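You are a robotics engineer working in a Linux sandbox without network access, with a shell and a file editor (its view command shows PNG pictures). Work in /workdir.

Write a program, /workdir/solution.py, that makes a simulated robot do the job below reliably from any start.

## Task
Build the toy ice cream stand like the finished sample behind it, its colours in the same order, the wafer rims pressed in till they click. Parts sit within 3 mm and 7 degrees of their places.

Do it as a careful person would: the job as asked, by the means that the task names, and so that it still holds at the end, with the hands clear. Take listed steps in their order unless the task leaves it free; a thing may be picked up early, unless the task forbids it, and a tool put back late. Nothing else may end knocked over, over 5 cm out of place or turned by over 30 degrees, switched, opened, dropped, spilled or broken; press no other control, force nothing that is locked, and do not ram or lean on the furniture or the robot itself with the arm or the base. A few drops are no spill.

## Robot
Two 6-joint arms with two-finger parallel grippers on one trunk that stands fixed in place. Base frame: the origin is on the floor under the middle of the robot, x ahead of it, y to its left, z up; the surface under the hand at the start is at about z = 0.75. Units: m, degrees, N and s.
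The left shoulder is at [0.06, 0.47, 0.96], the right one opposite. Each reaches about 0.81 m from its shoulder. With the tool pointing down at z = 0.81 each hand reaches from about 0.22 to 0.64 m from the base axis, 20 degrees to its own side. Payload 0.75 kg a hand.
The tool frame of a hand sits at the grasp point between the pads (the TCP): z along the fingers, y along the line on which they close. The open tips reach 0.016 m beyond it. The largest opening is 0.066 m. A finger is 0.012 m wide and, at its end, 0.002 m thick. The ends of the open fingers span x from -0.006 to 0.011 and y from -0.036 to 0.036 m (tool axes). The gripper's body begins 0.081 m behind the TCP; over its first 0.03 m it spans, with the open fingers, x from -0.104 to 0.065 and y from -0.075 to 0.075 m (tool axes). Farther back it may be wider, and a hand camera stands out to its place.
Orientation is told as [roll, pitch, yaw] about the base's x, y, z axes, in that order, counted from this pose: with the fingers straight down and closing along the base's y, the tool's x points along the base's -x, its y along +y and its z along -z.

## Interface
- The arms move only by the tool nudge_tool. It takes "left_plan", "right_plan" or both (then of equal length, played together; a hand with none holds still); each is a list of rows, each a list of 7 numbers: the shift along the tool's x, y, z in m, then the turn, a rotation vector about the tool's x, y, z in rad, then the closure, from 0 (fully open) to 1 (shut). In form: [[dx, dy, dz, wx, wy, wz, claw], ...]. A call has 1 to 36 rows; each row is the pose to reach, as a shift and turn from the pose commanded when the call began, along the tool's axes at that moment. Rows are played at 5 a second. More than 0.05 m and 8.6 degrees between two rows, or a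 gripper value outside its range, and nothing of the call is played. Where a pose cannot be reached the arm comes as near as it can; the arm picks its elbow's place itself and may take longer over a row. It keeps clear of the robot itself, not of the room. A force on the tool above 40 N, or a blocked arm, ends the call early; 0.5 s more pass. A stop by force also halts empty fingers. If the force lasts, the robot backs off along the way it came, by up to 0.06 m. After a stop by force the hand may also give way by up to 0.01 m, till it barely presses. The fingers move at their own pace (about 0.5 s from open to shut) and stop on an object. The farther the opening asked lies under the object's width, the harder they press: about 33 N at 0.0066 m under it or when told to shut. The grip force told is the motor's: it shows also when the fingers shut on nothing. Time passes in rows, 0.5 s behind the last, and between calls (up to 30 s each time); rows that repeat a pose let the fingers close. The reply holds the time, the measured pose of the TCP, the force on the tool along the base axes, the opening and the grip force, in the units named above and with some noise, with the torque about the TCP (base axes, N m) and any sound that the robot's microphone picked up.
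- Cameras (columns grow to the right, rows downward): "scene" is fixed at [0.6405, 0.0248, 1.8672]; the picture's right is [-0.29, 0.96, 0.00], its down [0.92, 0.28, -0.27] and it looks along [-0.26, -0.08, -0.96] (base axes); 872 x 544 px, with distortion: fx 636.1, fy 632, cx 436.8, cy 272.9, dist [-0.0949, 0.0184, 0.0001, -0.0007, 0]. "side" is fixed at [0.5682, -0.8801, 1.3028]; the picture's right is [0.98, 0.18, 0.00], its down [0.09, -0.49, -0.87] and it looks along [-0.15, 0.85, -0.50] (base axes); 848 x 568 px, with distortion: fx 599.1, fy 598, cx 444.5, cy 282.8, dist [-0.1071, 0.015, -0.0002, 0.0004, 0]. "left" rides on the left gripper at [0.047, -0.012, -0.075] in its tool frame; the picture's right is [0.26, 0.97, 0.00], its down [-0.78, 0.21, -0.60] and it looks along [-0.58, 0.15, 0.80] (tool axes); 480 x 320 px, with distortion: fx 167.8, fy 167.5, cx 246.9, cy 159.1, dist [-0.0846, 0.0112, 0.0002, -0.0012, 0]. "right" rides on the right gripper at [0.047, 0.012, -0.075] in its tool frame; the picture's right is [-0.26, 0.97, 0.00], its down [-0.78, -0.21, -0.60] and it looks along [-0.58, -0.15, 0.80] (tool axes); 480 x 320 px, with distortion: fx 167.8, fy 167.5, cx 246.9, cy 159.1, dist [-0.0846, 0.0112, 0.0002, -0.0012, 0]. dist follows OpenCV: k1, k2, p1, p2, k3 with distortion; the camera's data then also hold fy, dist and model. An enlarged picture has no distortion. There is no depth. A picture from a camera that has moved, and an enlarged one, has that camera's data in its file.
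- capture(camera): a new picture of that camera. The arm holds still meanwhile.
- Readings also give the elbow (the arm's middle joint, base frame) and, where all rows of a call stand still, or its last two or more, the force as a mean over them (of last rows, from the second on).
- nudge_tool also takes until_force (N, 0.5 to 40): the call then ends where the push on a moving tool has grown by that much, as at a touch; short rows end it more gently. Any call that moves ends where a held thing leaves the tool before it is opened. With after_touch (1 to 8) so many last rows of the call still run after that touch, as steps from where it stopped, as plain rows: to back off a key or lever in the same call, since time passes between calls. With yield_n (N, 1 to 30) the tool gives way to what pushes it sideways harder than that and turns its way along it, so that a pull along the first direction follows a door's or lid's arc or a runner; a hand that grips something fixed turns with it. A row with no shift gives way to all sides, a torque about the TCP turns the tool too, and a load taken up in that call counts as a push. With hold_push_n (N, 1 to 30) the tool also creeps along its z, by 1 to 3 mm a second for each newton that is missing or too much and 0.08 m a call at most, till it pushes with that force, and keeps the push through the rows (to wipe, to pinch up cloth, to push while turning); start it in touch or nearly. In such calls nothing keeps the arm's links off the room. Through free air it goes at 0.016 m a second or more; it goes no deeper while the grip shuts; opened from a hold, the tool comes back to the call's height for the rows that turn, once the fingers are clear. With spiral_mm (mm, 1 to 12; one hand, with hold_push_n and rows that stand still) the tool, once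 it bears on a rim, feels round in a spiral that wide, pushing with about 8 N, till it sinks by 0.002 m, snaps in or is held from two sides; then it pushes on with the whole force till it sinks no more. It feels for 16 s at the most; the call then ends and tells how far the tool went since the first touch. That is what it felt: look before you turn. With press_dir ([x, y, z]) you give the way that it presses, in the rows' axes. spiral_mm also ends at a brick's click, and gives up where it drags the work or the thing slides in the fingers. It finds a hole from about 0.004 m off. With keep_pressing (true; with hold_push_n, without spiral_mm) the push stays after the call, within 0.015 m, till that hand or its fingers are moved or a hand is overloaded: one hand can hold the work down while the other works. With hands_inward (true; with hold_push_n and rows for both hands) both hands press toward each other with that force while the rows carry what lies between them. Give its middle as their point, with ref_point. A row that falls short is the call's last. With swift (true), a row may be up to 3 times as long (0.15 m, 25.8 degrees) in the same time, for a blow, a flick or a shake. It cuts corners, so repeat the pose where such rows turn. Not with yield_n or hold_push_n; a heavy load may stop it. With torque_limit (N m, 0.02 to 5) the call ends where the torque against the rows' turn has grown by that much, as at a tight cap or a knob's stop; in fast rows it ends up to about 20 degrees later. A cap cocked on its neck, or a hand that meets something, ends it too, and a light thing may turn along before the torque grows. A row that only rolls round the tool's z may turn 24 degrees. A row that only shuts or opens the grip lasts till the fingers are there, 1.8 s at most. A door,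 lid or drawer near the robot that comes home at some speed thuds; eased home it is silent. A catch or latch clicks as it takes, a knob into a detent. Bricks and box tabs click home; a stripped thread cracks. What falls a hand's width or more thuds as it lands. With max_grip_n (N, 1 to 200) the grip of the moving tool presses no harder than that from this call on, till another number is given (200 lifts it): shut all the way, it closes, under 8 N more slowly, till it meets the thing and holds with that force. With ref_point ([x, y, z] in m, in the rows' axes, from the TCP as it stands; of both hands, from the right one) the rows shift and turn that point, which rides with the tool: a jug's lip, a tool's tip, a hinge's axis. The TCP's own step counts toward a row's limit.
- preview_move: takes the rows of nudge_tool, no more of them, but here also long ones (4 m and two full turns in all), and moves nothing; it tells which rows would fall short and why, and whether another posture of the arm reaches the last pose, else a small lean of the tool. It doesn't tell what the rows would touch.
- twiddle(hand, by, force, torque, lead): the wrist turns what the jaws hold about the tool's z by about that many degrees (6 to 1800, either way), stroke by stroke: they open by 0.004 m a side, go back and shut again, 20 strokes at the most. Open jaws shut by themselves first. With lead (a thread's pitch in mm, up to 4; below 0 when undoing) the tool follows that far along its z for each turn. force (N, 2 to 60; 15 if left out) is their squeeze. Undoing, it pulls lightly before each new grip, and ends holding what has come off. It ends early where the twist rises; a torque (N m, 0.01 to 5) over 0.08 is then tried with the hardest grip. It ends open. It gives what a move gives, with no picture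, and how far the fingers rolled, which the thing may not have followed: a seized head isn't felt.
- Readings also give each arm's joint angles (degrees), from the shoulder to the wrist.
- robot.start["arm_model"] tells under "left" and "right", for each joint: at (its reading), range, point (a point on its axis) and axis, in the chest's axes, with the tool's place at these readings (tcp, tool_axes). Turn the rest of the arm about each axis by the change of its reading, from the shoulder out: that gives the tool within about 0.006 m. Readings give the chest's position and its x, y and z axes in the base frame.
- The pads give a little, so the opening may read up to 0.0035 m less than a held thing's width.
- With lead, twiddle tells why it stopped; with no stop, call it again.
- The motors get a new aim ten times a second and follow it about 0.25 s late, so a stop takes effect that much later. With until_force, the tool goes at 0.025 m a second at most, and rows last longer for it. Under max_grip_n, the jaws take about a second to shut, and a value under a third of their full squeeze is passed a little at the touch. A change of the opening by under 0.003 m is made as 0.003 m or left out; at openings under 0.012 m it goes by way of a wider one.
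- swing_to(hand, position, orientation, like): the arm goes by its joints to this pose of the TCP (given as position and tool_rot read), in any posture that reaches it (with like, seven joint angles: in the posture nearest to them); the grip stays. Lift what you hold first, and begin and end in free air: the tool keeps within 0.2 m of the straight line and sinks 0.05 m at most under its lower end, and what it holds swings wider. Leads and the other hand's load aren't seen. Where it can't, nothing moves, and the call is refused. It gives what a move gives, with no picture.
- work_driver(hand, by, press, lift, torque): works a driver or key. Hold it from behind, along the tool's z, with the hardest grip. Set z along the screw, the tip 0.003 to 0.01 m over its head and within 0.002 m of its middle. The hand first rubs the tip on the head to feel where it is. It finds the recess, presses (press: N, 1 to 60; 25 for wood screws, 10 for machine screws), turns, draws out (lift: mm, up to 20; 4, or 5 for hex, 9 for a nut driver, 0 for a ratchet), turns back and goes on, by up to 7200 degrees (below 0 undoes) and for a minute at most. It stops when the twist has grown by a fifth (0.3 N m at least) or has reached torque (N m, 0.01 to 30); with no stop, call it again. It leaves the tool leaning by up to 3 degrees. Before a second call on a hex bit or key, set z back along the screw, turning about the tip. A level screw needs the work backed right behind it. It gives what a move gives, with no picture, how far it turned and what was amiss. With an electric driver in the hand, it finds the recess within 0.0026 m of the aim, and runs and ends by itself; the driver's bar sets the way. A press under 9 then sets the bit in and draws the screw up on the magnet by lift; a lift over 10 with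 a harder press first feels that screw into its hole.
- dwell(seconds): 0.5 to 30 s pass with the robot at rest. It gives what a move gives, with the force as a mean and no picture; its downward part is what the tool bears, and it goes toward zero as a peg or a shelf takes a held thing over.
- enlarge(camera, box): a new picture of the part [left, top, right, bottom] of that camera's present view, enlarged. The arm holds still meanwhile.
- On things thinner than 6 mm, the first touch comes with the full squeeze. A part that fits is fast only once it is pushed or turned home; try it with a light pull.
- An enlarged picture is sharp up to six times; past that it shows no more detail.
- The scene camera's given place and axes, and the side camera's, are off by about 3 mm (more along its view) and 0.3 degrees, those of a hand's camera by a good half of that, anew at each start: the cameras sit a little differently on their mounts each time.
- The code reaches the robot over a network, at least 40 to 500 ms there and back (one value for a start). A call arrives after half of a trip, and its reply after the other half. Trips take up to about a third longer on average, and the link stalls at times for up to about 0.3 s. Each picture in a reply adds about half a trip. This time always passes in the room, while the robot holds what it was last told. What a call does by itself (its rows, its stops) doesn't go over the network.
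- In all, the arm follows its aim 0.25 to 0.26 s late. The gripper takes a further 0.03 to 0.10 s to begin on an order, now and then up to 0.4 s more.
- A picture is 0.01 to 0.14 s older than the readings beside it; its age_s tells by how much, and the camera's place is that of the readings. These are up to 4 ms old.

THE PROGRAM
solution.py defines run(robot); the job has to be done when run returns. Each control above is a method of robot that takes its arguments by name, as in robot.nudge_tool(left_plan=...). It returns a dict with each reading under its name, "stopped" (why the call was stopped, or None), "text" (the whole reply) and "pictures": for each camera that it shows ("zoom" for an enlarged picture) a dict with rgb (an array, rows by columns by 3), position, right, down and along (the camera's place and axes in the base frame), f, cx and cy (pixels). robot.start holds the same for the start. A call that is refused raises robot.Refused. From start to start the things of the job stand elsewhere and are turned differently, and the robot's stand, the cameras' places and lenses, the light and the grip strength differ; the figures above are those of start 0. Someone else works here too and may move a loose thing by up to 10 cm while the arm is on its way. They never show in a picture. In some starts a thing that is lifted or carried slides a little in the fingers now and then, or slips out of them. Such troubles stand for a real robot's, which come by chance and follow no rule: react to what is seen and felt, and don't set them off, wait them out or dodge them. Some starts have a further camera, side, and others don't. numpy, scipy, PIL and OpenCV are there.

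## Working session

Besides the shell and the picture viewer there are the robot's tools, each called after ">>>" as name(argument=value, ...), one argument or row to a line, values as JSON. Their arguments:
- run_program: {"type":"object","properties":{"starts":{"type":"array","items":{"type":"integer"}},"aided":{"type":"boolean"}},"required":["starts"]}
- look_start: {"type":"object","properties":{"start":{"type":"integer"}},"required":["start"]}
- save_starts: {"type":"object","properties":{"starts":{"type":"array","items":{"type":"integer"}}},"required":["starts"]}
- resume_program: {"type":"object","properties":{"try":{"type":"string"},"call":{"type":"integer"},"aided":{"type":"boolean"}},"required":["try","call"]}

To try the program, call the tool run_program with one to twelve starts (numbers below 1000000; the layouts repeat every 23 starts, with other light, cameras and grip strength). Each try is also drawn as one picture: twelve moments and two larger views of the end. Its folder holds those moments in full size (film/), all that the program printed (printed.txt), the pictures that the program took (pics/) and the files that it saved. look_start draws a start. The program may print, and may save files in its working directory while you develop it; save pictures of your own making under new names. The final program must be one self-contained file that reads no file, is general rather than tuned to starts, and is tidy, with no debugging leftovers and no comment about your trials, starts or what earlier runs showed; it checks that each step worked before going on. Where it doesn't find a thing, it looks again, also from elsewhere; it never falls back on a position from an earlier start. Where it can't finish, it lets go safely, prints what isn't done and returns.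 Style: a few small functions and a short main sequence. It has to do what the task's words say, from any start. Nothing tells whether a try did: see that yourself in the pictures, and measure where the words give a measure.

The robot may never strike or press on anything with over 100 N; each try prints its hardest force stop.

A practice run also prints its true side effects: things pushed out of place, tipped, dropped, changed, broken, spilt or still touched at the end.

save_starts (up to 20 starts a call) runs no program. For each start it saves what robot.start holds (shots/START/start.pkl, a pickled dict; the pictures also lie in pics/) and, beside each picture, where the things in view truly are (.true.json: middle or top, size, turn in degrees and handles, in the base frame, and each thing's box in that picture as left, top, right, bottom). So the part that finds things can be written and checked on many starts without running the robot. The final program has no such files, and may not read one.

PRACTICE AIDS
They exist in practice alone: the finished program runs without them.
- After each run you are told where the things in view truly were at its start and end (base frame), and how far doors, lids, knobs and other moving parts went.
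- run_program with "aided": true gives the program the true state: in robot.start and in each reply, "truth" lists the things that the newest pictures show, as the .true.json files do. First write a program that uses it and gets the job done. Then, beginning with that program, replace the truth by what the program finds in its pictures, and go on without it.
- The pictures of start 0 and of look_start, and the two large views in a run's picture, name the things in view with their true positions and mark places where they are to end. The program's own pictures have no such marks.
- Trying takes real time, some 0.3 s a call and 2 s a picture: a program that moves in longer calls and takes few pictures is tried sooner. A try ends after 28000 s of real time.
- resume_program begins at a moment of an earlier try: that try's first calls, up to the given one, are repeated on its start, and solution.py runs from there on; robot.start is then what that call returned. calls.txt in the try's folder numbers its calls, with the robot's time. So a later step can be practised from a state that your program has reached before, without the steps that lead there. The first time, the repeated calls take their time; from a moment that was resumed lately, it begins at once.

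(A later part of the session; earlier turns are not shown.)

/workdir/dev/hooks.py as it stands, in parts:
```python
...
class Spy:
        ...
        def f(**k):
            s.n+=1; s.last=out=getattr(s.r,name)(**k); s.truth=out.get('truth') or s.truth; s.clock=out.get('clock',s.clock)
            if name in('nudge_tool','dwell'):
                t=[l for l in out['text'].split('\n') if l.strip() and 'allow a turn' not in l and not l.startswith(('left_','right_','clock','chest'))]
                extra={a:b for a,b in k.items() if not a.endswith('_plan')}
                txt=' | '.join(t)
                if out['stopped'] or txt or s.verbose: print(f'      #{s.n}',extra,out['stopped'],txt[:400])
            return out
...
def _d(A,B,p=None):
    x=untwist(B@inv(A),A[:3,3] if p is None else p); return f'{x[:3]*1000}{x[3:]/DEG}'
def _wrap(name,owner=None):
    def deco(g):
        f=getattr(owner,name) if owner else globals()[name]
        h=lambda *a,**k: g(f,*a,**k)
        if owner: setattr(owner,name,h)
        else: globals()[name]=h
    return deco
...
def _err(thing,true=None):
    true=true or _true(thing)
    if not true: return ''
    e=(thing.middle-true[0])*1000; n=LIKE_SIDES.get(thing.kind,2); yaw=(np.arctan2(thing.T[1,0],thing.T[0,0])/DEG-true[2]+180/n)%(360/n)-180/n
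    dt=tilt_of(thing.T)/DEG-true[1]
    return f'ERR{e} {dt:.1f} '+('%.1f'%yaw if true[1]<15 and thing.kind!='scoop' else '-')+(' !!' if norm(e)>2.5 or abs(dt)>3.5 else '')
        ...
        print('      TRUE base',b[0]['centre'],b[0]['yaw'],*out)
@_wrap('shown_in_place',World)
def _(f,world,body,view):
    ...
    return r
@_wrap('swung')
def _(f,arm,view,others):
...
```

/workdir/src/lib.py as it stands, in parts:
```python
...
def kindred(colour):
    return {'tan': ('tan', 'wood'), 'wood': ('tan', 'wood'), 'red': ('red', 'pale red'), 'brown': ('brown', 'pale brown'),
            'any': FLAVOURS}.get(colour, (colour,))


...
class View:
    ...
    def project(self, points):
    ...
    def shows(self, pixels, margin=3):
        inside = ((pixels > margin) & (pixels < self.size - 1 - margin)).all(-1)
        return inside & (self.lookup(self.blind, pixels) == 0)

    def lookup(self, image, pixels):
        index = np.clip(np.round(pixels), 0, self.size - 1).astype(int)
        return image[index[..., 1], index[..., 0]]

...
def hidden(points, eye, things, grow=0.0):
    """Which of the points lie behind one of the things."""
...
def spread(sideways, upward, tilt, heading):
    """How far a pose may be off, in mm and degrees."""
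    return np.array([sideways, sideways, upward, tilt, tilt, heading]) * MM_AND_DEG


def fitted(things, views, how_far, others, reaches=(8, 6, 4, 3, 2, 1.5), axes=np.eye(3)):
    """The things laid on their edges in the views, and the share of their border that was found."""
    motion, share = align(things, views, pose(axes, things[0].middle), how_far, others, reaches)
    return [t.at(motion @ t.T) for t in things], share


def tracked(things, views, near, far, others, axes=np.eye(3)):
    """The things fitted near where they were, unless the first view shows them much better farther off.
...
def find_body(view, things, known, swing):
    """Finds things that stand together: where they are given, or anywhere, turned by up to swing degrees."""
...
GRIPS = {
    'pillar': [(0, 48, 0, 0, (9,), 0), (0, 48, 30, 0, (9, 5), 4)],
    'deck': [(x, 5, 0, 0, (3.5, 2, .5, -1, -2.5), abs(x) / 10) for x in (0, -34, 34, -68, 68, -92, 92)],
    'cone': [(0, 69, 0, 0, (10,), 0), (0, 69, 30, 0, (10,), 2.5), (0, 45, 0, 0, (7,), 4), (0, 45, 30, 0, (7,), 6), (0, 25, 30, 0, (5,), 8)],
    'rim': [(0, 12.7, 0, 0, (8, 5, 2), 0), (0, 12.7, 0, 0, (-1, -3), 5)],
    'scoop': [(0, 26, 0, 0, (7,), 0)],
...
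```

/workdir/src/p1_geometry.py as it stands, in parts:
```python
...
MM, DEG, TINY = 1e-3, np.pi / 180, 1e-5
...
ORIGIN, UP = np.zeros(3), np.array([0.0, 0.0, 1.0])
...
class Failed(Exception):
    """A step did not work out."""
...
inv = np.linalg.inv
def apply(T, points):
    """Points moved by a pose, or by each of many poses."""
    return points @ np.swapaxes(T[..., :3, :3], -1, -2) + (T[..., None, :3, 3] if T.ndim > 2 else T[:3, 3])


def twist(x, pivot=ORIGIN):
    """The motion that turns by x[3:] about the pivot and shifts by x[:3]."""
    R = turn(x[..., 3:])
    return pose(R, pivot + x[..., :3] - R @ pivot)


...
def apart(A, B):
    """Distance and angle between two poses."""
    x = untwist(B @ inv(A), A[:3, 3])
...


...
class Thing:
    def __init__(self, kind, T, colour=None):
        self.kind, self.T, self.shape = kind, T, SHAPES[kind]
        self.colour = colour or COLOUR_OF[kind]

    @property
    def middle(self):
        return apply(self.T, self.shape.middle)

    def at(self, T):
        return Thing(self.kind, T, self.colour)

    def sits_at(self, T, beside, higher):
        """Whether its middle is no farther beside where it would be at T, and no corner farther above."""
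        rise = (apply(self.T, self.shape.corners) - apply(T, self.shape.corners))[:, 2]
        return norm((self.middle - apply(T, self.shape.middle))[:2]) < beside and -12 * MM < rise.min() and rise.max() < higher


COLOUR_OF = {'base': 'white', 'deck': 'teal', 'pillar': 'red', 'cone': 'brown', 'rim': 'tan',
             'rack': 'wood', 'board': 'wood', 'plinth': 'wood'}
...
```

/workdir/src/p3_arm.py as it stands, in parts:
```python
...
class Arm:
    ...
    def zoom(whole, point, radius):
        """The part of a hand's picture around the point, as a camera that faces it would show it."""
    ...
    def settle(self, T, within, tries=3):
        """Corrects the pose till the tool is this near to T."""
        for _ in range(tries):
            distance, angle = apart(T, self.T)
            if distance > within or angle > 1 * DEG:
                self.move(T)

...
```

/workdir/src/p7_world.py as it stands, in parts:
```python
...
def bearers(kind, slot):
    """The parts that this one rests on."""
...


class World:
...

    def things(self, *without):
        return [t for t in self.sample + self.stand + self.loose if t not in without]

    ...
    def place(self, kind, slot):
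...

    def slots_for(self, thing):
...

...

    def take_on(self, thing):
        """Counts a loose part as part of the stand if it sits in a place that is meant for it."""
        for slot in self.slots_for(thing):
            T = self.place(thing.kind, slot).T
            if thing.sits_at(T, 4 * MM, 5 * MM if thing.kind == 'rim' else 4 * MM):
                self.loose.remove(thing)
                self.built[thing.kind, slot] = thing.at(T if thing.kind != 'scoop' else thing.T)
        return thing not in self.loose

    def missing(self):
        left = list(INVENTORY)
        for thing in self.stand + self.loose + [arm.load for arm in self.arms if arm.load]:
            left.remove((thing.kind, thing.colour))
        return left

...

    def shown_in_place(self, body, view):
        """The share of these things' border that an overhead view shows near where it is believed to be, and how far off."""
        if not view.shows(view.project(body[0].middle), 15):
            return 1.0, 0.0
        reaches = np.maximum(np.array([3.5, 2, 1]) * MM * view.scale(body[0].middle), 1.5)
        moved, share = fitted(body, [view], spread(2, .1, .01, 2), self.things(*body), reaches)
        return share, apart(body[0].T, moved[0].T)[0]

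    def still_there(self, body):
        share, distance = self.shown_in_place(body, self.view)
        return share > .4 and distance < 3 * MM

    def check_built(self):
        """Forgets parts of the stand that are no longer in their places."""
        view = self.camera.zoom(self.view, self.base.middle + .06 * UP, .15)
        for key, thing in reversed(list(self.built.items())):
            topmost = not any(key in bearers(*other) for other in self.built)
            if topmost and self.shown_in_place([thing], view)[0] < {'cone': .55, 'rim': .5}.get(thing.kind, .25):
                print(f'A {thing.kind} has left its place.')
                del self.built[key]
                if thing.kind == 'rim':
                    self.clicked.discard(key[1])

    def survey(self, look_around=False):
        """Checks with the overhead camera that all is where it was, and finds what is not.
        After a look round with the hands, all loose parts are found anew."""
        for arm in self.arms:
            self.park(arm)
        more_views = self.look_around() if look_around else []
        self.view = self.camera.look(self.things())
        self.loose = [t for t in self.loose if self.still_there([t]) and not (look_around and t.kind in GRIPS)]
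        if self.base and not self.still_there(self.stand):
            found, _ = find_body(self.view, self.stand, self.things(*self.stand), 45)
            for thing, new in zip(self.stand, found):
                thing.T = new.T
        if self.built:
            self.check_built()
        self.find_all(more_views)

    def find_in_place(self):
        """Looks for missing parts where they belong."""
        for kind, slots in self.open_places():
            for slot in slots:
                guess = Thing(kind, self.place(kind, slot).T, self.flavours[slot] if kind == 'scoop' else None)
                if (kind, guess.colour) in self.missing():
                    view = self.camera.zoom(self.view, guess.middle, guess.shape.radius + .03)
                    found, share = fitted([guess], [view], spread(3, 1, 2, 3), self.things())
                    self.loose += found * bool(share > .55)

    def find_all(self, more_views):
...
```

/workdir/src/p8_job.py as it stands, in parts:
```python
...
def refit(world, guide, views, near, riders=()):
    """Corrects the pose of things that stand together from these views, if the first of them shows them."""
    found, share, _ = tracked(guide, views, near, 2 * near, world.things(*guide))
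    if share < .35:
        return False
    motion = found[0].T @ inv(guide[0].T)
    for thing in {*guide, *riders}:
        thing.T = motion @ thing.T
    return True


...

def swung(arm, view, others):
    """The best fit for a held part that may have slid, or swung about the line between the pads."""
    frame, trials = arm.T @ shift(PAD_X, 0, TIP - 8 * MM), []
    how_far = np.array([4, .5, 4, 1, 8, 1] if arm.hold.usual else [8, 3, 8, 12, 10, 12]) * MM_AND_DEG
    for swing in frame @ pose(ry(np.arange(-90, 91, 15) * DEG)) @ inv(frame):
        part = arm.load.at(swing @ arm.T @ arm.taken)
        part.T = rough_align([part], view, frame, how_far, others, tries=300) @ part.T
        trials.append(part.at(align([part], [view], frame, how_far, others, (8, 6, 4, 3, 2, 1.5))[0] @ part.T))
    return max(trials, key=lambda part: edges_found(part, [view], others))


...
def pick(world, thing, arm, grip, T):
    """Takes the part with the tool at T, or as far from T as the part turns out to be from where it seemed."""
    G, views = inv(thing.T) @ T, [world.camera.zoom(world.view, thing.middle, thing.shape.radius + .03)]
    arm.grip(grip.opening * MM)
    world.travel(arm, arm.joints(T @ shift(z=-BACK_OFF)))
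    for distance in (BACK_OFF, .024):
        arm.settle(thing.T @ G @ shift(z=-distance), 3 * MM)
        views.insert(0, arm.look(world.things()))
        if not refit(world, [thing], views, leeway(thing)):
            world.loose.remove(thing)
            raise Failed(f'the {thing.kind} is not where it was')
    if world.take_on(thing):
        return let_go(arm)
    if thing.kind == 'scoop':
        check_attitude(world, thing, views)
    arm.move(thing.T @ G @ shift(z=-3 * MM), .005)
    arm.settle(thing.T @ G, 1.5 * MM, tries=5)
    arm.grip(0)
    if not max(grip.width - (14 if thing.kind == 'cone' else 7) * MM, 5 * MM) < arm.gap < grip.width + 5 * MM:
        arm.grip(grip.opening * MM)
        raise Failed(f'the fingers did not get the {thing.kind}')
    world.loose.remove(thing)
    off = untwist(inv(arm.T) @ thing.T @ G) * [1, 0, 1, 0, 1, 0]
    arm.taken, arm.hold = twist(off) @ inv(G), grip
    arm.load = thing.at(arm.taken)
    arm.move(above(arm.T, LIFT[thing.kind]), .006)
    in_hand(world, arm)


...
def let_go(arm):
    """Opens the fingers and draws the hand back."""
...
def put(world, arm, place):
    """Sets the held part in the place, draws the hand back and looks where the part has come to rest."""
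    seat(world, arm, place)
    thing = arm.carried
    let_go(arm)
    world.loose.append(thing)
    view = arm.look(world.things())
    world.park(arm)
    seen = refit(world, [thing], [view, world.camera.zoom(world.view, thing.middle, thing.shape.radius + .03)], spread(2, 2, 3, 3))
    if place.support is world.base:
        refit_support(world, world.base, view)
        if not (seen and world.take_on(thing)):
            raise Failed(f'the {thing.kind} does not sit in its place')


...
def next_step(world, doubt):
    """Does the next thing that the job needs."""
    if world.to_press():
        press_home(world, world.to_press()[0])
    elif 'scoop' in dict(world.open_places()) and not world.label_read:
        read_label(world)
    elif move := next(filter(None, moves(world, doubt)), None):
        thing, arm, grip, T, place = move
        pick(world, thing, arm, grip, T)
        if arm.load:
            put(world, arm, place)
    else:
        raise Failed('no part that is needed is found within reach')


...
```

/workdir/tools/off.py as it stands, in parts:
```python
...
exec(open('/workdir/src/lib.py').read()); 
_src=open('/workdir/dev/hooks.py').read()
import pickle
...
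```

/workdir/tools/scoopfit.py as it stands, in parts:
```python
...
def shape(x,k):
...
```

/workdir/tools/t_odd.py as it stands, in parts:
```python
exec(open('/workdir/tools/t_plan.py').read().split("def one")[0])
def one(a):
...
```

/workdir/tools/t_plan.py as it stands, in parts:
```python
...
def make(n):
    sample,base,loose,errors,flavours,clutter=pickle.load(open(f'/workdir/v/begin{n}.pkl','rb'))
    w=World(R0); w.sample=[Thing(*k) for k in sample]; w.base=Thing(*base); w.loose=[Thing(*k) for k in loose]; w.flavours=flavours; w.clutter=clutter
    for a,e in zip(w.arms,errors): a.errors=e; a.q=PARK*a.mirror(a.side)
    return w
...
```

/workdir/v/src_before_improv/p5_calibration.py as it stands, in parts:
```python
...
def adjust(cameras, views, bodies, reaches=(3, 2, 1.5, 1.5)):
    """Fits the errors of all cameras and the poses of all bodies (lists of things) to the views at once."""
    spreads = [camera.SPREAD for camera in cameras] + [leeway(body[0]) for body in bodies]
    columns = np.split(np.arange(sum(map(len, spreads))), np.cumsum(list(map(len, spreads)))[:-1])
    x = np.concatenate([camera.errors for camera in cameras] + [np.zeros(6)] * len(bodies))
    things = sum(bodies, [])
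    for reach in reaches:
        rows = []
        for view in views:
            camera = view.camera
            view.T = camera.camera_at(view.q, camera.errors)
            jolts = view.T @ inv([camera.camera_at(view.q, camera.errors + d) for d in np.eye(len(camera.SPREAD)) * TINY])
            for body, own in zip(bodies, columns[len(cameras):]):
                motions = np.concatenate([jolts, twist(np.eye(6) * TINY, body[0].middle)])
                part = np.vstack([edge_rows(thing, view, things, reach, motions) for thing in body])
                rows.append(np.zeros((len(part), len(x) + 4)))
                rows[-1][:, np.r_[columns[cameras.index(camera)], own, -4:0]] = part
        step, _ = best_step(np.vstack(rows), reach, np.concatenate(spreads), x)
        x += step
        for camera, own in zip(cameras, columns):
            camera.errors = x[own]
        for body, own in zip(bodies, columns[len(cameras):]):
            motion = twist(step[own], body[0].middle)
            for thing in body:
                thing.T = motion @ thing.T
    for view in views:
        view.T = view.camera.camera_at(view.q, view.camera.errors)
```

```bash
cd /workdir && python - <<'E'
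import sys; sys.path.insert(0,'tools'); from sub import sub
sub('src/p7_world.py',
 (("    def shown_in_place(self","    def survey(self"),'''    def still_there(self, body):
        """Whether the overhead view shows these things where they are believed to be, as far as it shows them."""
        if not self.view.shows(self.view.project(body[0].middle), 15):
            return True
        moved, share = fitted(body, [self.view], spread(2, .1, .01, 2), self.things(*body), (2, 1.5))
        return share > .4 and apart(body[0].T, moved[0].T)[0] < 3 * MM

    def colour_shows(self, thing, view):
        """How much of the part's outline the view shows filled with its colour, as far as other things leave it free."""
        points = apply(thing.T, thing.shape.skin)
        points = points[view.shows(view.project(points)) & ~hidden(points, view.eye, [thing], -1 * MM)]
        points = points[~hidden(points, view.eye, self.things(thing), 2 * MM)]
        pixels = view.project(points + .15 * (thing.middle - points))
        return view.lookup(view.share(*kindred(thing.colour)), pixels).mean() if len(points) > 15 else 1.0

    def check_built(self):
        """Forgets parts of the stand that are no longer in their places."""
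        view = self.camera.zoom(self.view, self.base.middle + .06 * UP, .15)
        for key, thing in reversed(list(self.built.items())):
            if not any(key in bearers(*other) for other in self.built) and self.colour_shows(thing, view) < .3:
                print(f'A {thing.kind} has left its place.')
                del self.built[key]
                if thing.kind == 'rim':
                    self.clicked.discard(key[1])

    def find_stand(self):
        found, share = find_body(self.view, self.top, self.things(*self.stand), 45)
        if share > .35:
            move_along(self.stand, found[0].T @ inv(self.top[0].T))

'''),
 ('''            found, _ = find_body(self.view, self.stand, self.things(*self.stand), 45)
            for thing, new in zip(self.stand, found):
                thing.T = new.T
''','''            self.find_stand()
'''),
 ('''    def things(self, *without):''','''    @property
    def top(self):
        """The parts of the stand that show best where it is."""
        return [t for t in self.stand if t.kind not in ('base', 'pillar')] or self.stand

    def things(self, *without):'''),
 (("    def take_on(self, thing):","    def missing(self)"),'''    def close_up(self, thing):
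        return self.camera.zoom(self.view, thing.middle, thing.shape.radius + .03)

    def seen_from_above(self, guess, close_up, others):
        """The part as the overhead camera shows it near the guess, or None."""
        (found,), share = fitted([guess], [close_up], spread(3, 1, 2, 3), others, (12, 8, 5, 3, 2, 1.5))
        return found if share > (.35 if guess.kind in ('pillar', 'scoop') else .5) else None

    def take_on(self, thing, close_up=None):
        """Counts a loose part as part of the stand if it sits in a place that is meant for it."""
        for slot in self.slots_for(thing):
            T = self.place(thing.kind, slot).T
            placed = thing if thing.kind == 'scoop' else thing.at(T)
            if (thing.sits_at(T, 4 * MM, 6 * MM if thing.kind == 'rim' else 4 * MM)
                    and self.seen_from_above(placed, close_up or self.close_up(placed), self.things(thing))):
                self.loose.remove(thing)
                self.built[thing.kind, slot] = placed
        return thing not in self.loose

'''),
 ('''                if (kind, guess.colour) in self.missing():
                    view = self.camera.zoom(self.view, guess.middle, guess.shape.radius + .03)
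                    found, share = fitted([guess], [view], spread(3, 1, 2, 3), self.things())
                    self.loose += found * bool(share > .55)
''','''                if (kind, guess.colour) in self.missing() and (found := self.seen_from_above(guess, self.close_up(guess), self.things())):
                    self.loose.append(found)
'''))
sub('src/p1_geometry.py',("COLOUR_OF = {","def move_along(things, motion):\n    for thing in things:\n        thing.T = motion @ thing.T\n\n\nCOLOUR_OF = {"))
sub('src/p5_calibration.py',('''            motion = twist(step[own], body[0].middle)
            for thing in body:
                thing.T = motion @ thing.T
''','''            move_along(body, twist(step[own], body[0].middle))
'''))
sub('src/p3_arm.py',('''        for _ in range(tries):
            distance, angle = apart(T, self.T)
''','''        for attempt in range(tries):
            distance, angle = apart(T, self.T)
            if attempt > 1 and distance > within + 3.5 * MM:
                raise Failed(f'the {self.name} hand is held up')
'''))
sub('src/p8_job.py',
 (("    found, share, _ = tracked(guide","def swung"),'''    found, share, far_off = tracked(guide, views, near, 2 * near, world.things(*guide))
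    if share < (.55 if far_off else .35):
        return False
    move_along({*guide, *riders}, found[0].T @ inv(guide[0].T))
    return True


def refit_support(world, support, view):
    guide, riders = (world.top, world.stand) if support is world.base else ([support], [])
    return refit(world, guide, [view], spread(1.5, .1, .02, 1), riders)


'''),
 ("G, views = inv(thing.T) @ T, [world.camera.zoom(world.view, thing.middle, thing.shape.radius + .03)]","G, views = inv(thing.T) @ T, [world.close_up(thing)]"),
 ("    if world.take_on(thing):\n        return let_go(arm)","    if world.take_on(thing, views[-1]):\n        return let_go(arm)"),
 ('''    seen = refit(world, [thing], [view, world.camera.zoom(world.view, thing.middle, thing.shape.radius + .03)], spread(2, 2, 3, 3))
''','''    close_up = world.close_up(thing)
    seen = refit(world, [thing], [view, close_up], spread(2, 2, 3, 3))
'''),
 ("if not (seen and world.take_on(thing)):","if not (seen and world.take_on(thing, close_up)):"),
 ('''    else:
        raise Failed('no part that is needed''','''    elif not any(world.take_on(thing) for thing in world.loose if thing.kind in GRIPS):
        raise Failed('no part that is needed'''),
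)
sub('dev/hooks.py',(("@_wrap('shown_in_place',World)","@_wrap('swung')"),'''@_wrap('colour_shows',World)
def _(f,world,thing,view):
    r=f(world,thing,view)
    if r<.7: print('      shows',thing.kind,'%.2f'%r)
    return r
@_wrap('seen_from_above',World)
def _(f,world,guess,view,others):
    r=f(world,guess,view,others); print('      above',guess.kind,bool(r),'%.2f'%fitted([guess],[view],spread(3,1,2,3),others,(12,8,5,3,2,1.5))[1]); return r
@_wrap('find_stand',World)
def _(f,world):
    T=world.base.T; f(world); print('   FIND_STAND',_d(T,world.base.T),_err(world.base))
'''))
sub('tools/t_plan.py',("w.flavours=flavours;","w.flavours=flavours; w.close_up=lambda t:1; w.seen_from_above=lambda *a:1;"))
E
python tools/build.py x dev/hooks.py
```

```text
(no output)
```

>>> run_program(
  starts=[58,65,59,60,61],
  aided=true,
)

```text
start 58: the program ran to its end; ended at 1209 s after 709 calls; force stops 0; side effects: none; picture: runs/038_start58/film.png
truly, at the start (base frame, m): stand base middle [0.527, 0.054, 0.758], turned -88.0 degrees; cone deck middle [0.382, 0.045, 0.755], turned 90.0 degrees; stand pillar middle [0.445, -0.112, 0.79], turned -61.0 degrees; stand pillar middle [0.294, 0.018, 0.79], turned -27.0 degrees; wafer cone middle [0.559, 0.209, 0.762], turned 87.0 degrees; ice cream scoop middle [0.316, -0.18, 0.776], turned -166.0 degrees; wafer cone middle [0.589, 0.499, 0.762], turned 109.0 degrees; ice cream scoop middle [0.636, 0.094, 0.776], turned 168.0 degrees; wafer cone middle [0.381, 0.016, 0.772], turned -176.0 degrees; ice cream scoop middle [0.417, -0.259, 0.776], turned 3.0 degrees; wafer rim middle [0.337, 0.431, 0.758], turned -75.0 degrees; wafer rim middle [0.342, 0.291, 0.758], turned -108.0 degrees; wafer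 rim middle [0.43, 0.272, 0.758], turned -88.0 degrees; wooden cone stand middle [0.545, 0.355, 0.783], turned -88.0 degrees; peg board middle [0.537, -0.25, 0.759], turned -90.0 degrees
truly, at the end (base frame, m): stand base middle [0.526, 0.052, 0.758], turned -88.0 degrees; cone deck middle [0.526, 0.052, 0.823], turned 92.0 degrees; stand pillar middle [0.53, -0.056, 0.794], turned -28.0 degrees; stand pillar middle [0.522, 0.16, 0.794], turned 92.0 degrees; wafer cone middle [0.523, 0.119, 0.811], turned 92.0 degrees; ice cream scoop middle [0.524, 0.119, 0.867], turned -164.0 degrees; wafer cone middle [0.528, -0.016, 0.811], turned 32.0 degrees; ice cream scoop middle [0.527, 0.051, 0.867], turned 95.0 degrees; wafer cone middle [0.526, 0.052, 0.811], turned 152.0 degrees; ice cream scoop middle [0.529, -0.017, 0.867], turned 121.0 degrees; wafer rim middle [0.528, -0.016, 0.846], turned -148.0 degrees; wafer rim middle [0.526, 0.052, 0.846], turned 33.0 degrees; wafer rim middle [0.523, 0.119, 0.846], turned -147.0 degrees; crocodile tail middle [0.324, -0.6, 0.77], turned -94.0 degrees; crocodile back middle [0.427, -0.59, 0.768], turned -88.0 degrees; wheel axle middle [0.307, -0.79, 0.772], turned -86.0 degrees
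Trying again: the scoop is not where it was
Trying again: the left hand is held up
The stand is built.
END calls 709 clock 1207.3 cpu 209

start 65: the program ran to its end; ended at 823 s after 526 calls; force stops 0; side effects: none; picture: runs/038_start65/film.png
truly, at the start (base frame, m): stand base middle [0.533, -0.01, 0.758], turned -93.0 degrees; cone deck middle [0.373, -0.014, 0.755], turned -78.0 degrees; stand pillar middle [0.43, -0.249, 0.79], turned -102.0 degrees; stand pillar middle [0.335, -0.187, 0.79], turned -90.0 degrees; wafer cone middle [0.637, 0.331, 0.762], turned -29.0 degrees; ice cream scoop middle [0.419, -0.366, 0.776], turned 59.0 degrees; wafer cone middle [0.366, 0.204, 0.762], turned 114.0 degrees; ice cream scoop middle [0.417, -0.452, 0.776], turned -128.0 degrees; wafer cone middle [0.598, -0.106, 0.762], turned -17.0 degrees; ice cream scoop middle [0.613, -0.198, 0.776], turned 177.0 degrees; wafer rim middle [0.384, 0.348, 0.758], turned 6.0 degrees; wafer rim middle [0.376, 0.254, 0.758], turned -76.0 degrees; wafer rim middle [0.39, 0.169, 0.758], turned -61.0 degrees; wooden cone stand middle [0.576, 0.253, 0.783], turned -63.0 degrees; peg board middle [0.537, -0.35, 0.759], turned -90.0 degrees
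truly, at the end (base frame, m): stand base middle [0.532, -0.011, 0.758], turned -92.0 degrees; cone deck middle [0.532, -0.01, 0.823], turned -92.0 degrees; stand pillar middle [0.527, -0.118, 0.794], turned -92.0 degrees; stand pillar middle [0.536, 0.098, 0.794], turned 28.0 degrees; wafer cone middle [0.532, -0.01, 0.811], turned 148.0 degrees; ice cream scoop middle [0.536, 0.058, 0.867], turned 137.0 degrees; wafer cone middle [0.535, 0.058, 0.811], turned -152.0 degrees; ice cream scoop middle [0.533, -0.01, 0.867], turned -28.0 degrees; wafer cone middle [0.529, -0.078, 0.811], turned 88.0 degrees; ice cream scoop middle [0.53, -0.078, 0.867], turned 129.0 degrees; wafer rim middle [0.535, 0.058, 0.846], turned -93.0 degrees; wafer rim middle [0.532, -0.01, 0.846], turned 147.0 degrees; wafer rim middle [0.529, -0.078, 0.846], turned -153.0 degrees; crocodile tail middle [0.324, -0.7, 0.77], turned -94.0 degrees; crocodile back middle [0.427, -0.69, 0.768], turned -88.0 degrees; end cap middle [0.458, 0.685, 0.76], turned -90.0 degrees
The stand is built.
END calls 526 clock 822.2 cpu 124

start 59: the program ran to its end; ended at 1238 s after 672 calls; force stops 0; side effects: none; picture: runs/038_start59/film.png
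truly, at the start (base frame, m): stand base middle [0.494, 0.043, 0.758], turned -90.0 degrees; cone deck middle [0.301, 0.1, 0.755], turned -93.0 degrees; stand pillar middle [0.622, -0.077, 0.79], turned 119.0 degrees; stand pillar middle [0.351, -0.223, 0.79], turned -96.0 degrees; wafer cone middle [0.642, 0.514, 0.762], turned -35.0 degrees; ice cream scoop middle [0.661, -0.252, 0.776], turned 78.0 degrees; wafer cone middle [0.347, 0.335, 0.762], turned -33.0 degrees; ice cream scoop middle [0.577, -0.421, 0.776], turned 96.0 degrees; wafer cone middle [0.535, 0.058, 0.778], turned 143.0 degrees; ice cream scoop middle [0.395, -0.139, 0.776], turned 31.0 degrees; wafer rim middle [0.385, 0.436, 0.758], turned -109.0 degrees; wafer rim middle [0.454, 0.332, 0.758], turned -88.0 degrees; wafer rim middle [0.434, 0.246, 0.758], turned -94.0 degrees; peg board middle [0.537, -0.25, 0.759], turned -90.0 degrees; wooden cone stand middle [0.575, 0.385, 0.783], turned -82.0 degrees
truly, at the end (base frame, m): stand base middle [0.494, 0.042, 0.758], turned -90.0 degrees; cone deck middle [0.494, 0.042, 0.823], turned 90.0 degrees; stand pillar middle [0.495, 0.15, 0.794], turned -150.0 degrees; stand pillar middle [0.494, -0.066, 0.794], turned -150.0 degrees; wafer cone middle [0.494, 0.042, 0.811], turned -90.0 degrees; ice cream scoop middle [0.495, 0.11, 0.867], turned 51.0 degrees; wafer cone middle [0.495, 0.11, 0.811], turned -30.0 degrees; ice cream scoop middle [0.495, 0.041, 0.867], turned 21.0 degrees; wafer cone middle [0.494, -0.026, 0.811], turned 30.0 degrees; ice cream scoop middle [0.494, -0.026, 0.866], turned 15.0 degrees; wafer rim middle [0.494, -0.026, 0.846], turned -30.0 degrees; wafer rim middle [0.494, 0.042, 0.846], turned 151.0 degrees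; wafer rim middle [0.495, 0.11, 0.846], turned 30.0 degrees; crocodile tail middle [0.324, -0.6, 0.77], turned -94.0 degrees; crocodile back middle [0.427, -0.59, 0.768], turned -88.0 degrees; wheel axle middle [0.307, -0.79, 0.772], turned -86.0 degrees
Trying again: the left arm was stopped: stopped in row 2 (left hand): the held thing left the tool; the commanded pose is now the measured one
Trying again: the stand is not where it was
The stand is built.
END calls 672 clock 1234.5 cpu 147

start 60: the program ran to its end; ended at 1075 s after 617 calls; force stops 0; side effects: none; picture: runs/038_start60/film.png
truly, at the start (base frame, m): stand base middle [0.513, 0.022, 0.758], turned -96.0 degrees; cone deck middle [0.384, 0.04, 0.755], turned 81.0 degrees; stand pillar middle [0.272, 0.011, 0.79], turned -129.0 degrees; stand pillar middle [0.631, 0.06, 0.79], turned -151.0 degrees; wafer cone middle [0.366, 0.362, 0.762], turned -120.0 degrees; ice cream scoop middle [0.674, -0.212, 0.776], turned -75.0 degrees; wafer cone middle [0.551, 0.174, 0.771], turned -29.0 degrees; ice cream scoop middle [0.437, -0.395, 0.776], turned -3.0 degrees; wafer cone middle [0.636, 0.27, 0.762], turned -65.0 degrees; ice cream scoop middle [0.31, -0.151, 0.776], turned -96.0 degrees; wafer rim middle [0.428, 0.444, 0.758], turned -89.0 degrees; wafer rim middle [0.43, 0.35, 0.758], turned -81.0 degrees; wafer rim middle [0.409, 0.25, 0.758], turned -62.0 degrees; wooden cone stand middle [0.569, 0.336, 0.783], turned -113.0 degrees; peg board middle [0.537, -0.25, 0.759], turned -90.0 degrees
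truly, at the end (base frame, m): stand base middle [0.511, 0.022, 0.758], turned -96.0 degrees; cone deck middle [0.512, 0.022, 0.823], turned 84.0 degrees; stand pillar middle [0.501, -0.085, 0.794], turned 84.0 degrees; stand pillar middle [0.522, 0.13, 0.794], turned -95.0 degrees; wafer cone middle [0.519, 0.09, 0.811], turned -96.0 degrees; ice cream scoop middle [0.519, 0.091, 0.867], turned -102.0 degrees; wafer cone middle [0.506, -0.045, 0.811], turned -156.0 degrees; ice cream scoop middle [0.513, 0.023, 0.867], turned -65.0 degrees; wafer cone middle [0.512, 0.022, 0.811], turned 84.0 degrees; ice cream scoop middle [0.506, -0.045, 0.866], turned -15.0 degrees; wafer rim middle [0.519, 0.09, 0.846], turned 145.0 degrees; wafer rim middle [0.506, -0.045, 0.846], turned -35.0 degrees; wafer rim middle [0.512, 0.022, 0.846], turned -155.0 degrees; crocodile tail middle [0.324, -0.6, 0.77], turned -94.0 degrees; crocodile back middle [0.427, -0.59, 0.768], turned -88.0 degrees; wheel axle middle [0.307, -0.79, 0.772], turned -86.0 degrees
Trying again: the left hand is held up
Trying again: the scoop is not where it was
The stand is built.
END calls 617 clock 1073.0 cpu 149

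start 61: the program ran to its end; ended at 1123 s after 591 calls; force stops 0; side effects: none; picture: runs/038_start61/film.png
truly, at the start (base frame, m): stand base middle [0.508, 0.063, 0.758], turned -90.0 degrees; cone deck middle [0.329, 0.038, 0.755], turned -109.0 degrees; stand pillar middle [0.615, -0.027, 0.79], turned -36.0 degrees; stand pillar middle [0.469, -0.314, 0.79], turned 56.0 degrees; wafer cone middle [0.511, 0.537, 0.759], turned 171.0 degrees; ice cream scoop middle [0.385, -0.163, 0.776], turned -152.0 degrees; wafer cone middle [0.308, 0.334, 0.762], turned 175.0 degrees; ice cream scoop middle [0.285, -0.177, 0.776], turned -74.0 degrees; wafer cone middle [0.5, 0.291, 0.764], turned 115.0 degrees; ice cream scoop middle [0.646, -0.292, 0.776], turned 82.0 degrees; wafer rim middle [0.375, 0.438, 0.758], turned -30.0 degrees; wafer rim middle [0.462, 0.343, 0.758], turned -95.0 degrees; wafer rim middle [0.446, 0.26, 0.758], turned -81.0 degrees; peg board middle [0.537, -0.25, 0.759], turned -90.0 degrees; wooden cone stand middle [0.57, 0.323, 0.783], turned -101.0 degrees
truly, at the end (base frame, m): stand base middle [0.507, 0.061, 0.758], turned -90.0 degrees; cone deck middle [0.507, 0.061, 0.823], turned 90.0 degrees; stand pillar middle [0.507, 0.169, 0.794], turned 30.0 degrees; stand pillar middle [0.507, -0.047, 0.794], turned -90.0 degrees; wafer cone middle [0.507, 0.061, 0.811], turned 90.0 degrees; ice cream scoop middle [0.507, 0.129, 0.867], turned -59.0 degrees; wafer cone middle [0.507, -0.007, 0.811], turned -30.0 degrees; ice cream scoop middle [0.507, 0.061, 0.867], turned -82.0 degrees; wafer cone middle [0.506, 0.129, 0.811], turned -90.0 degrees; ice cream scoop middle [0.507, -0.008, 0.867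], turned 120.0 degrees; wafer rim middle [0.507, 0.061, 0.846], turned 90.0 degrees; wafer rim middle [0.506, 0.129, 0.846], turned -30.0 degrees; wafer rim middle [0.507, -0.007, 0.846], turned -30.0 degrees; crocodile tail middle [0.324, -0.6, 0.77], turned -94.0 degrees; crocodile back middle [0.427, -0.59, 0.768], turned -88.0 degrees; wheel axle middle [0.307, -0.79, 0.772], turned -86.0 degrees
Trying again: the fingers did not get the cone
Trying again: the cone does not sit in its place
The stand is built.
END calls 591 clock 1120.4 cpu 172
```

```bash
cd /workdir && ls && wc -l src/*.py && ls runs | tail -12
```

```text
dev
pics
runs
shots
solution.py
src
start0
tools
v
    88 src/geo0.py
    62 src/kin0.py
  1901 src/lib.py
   285 src/p1_geometry.py
   261 src/p2_pictures.py
   223 src/p3_arm.py
   212 src/p4_finding.py
    58 src/p5_calibration.py
   246 src/p6_planning.py
   241 src/p7_world.py
   375 src/p8_job.py
  3952 total
036_start18
036_start19
036_start9
037_start12
037_start19
037_start21
037_start22
038_start58
038_start59
038_start60
038_start61
038_start65
```

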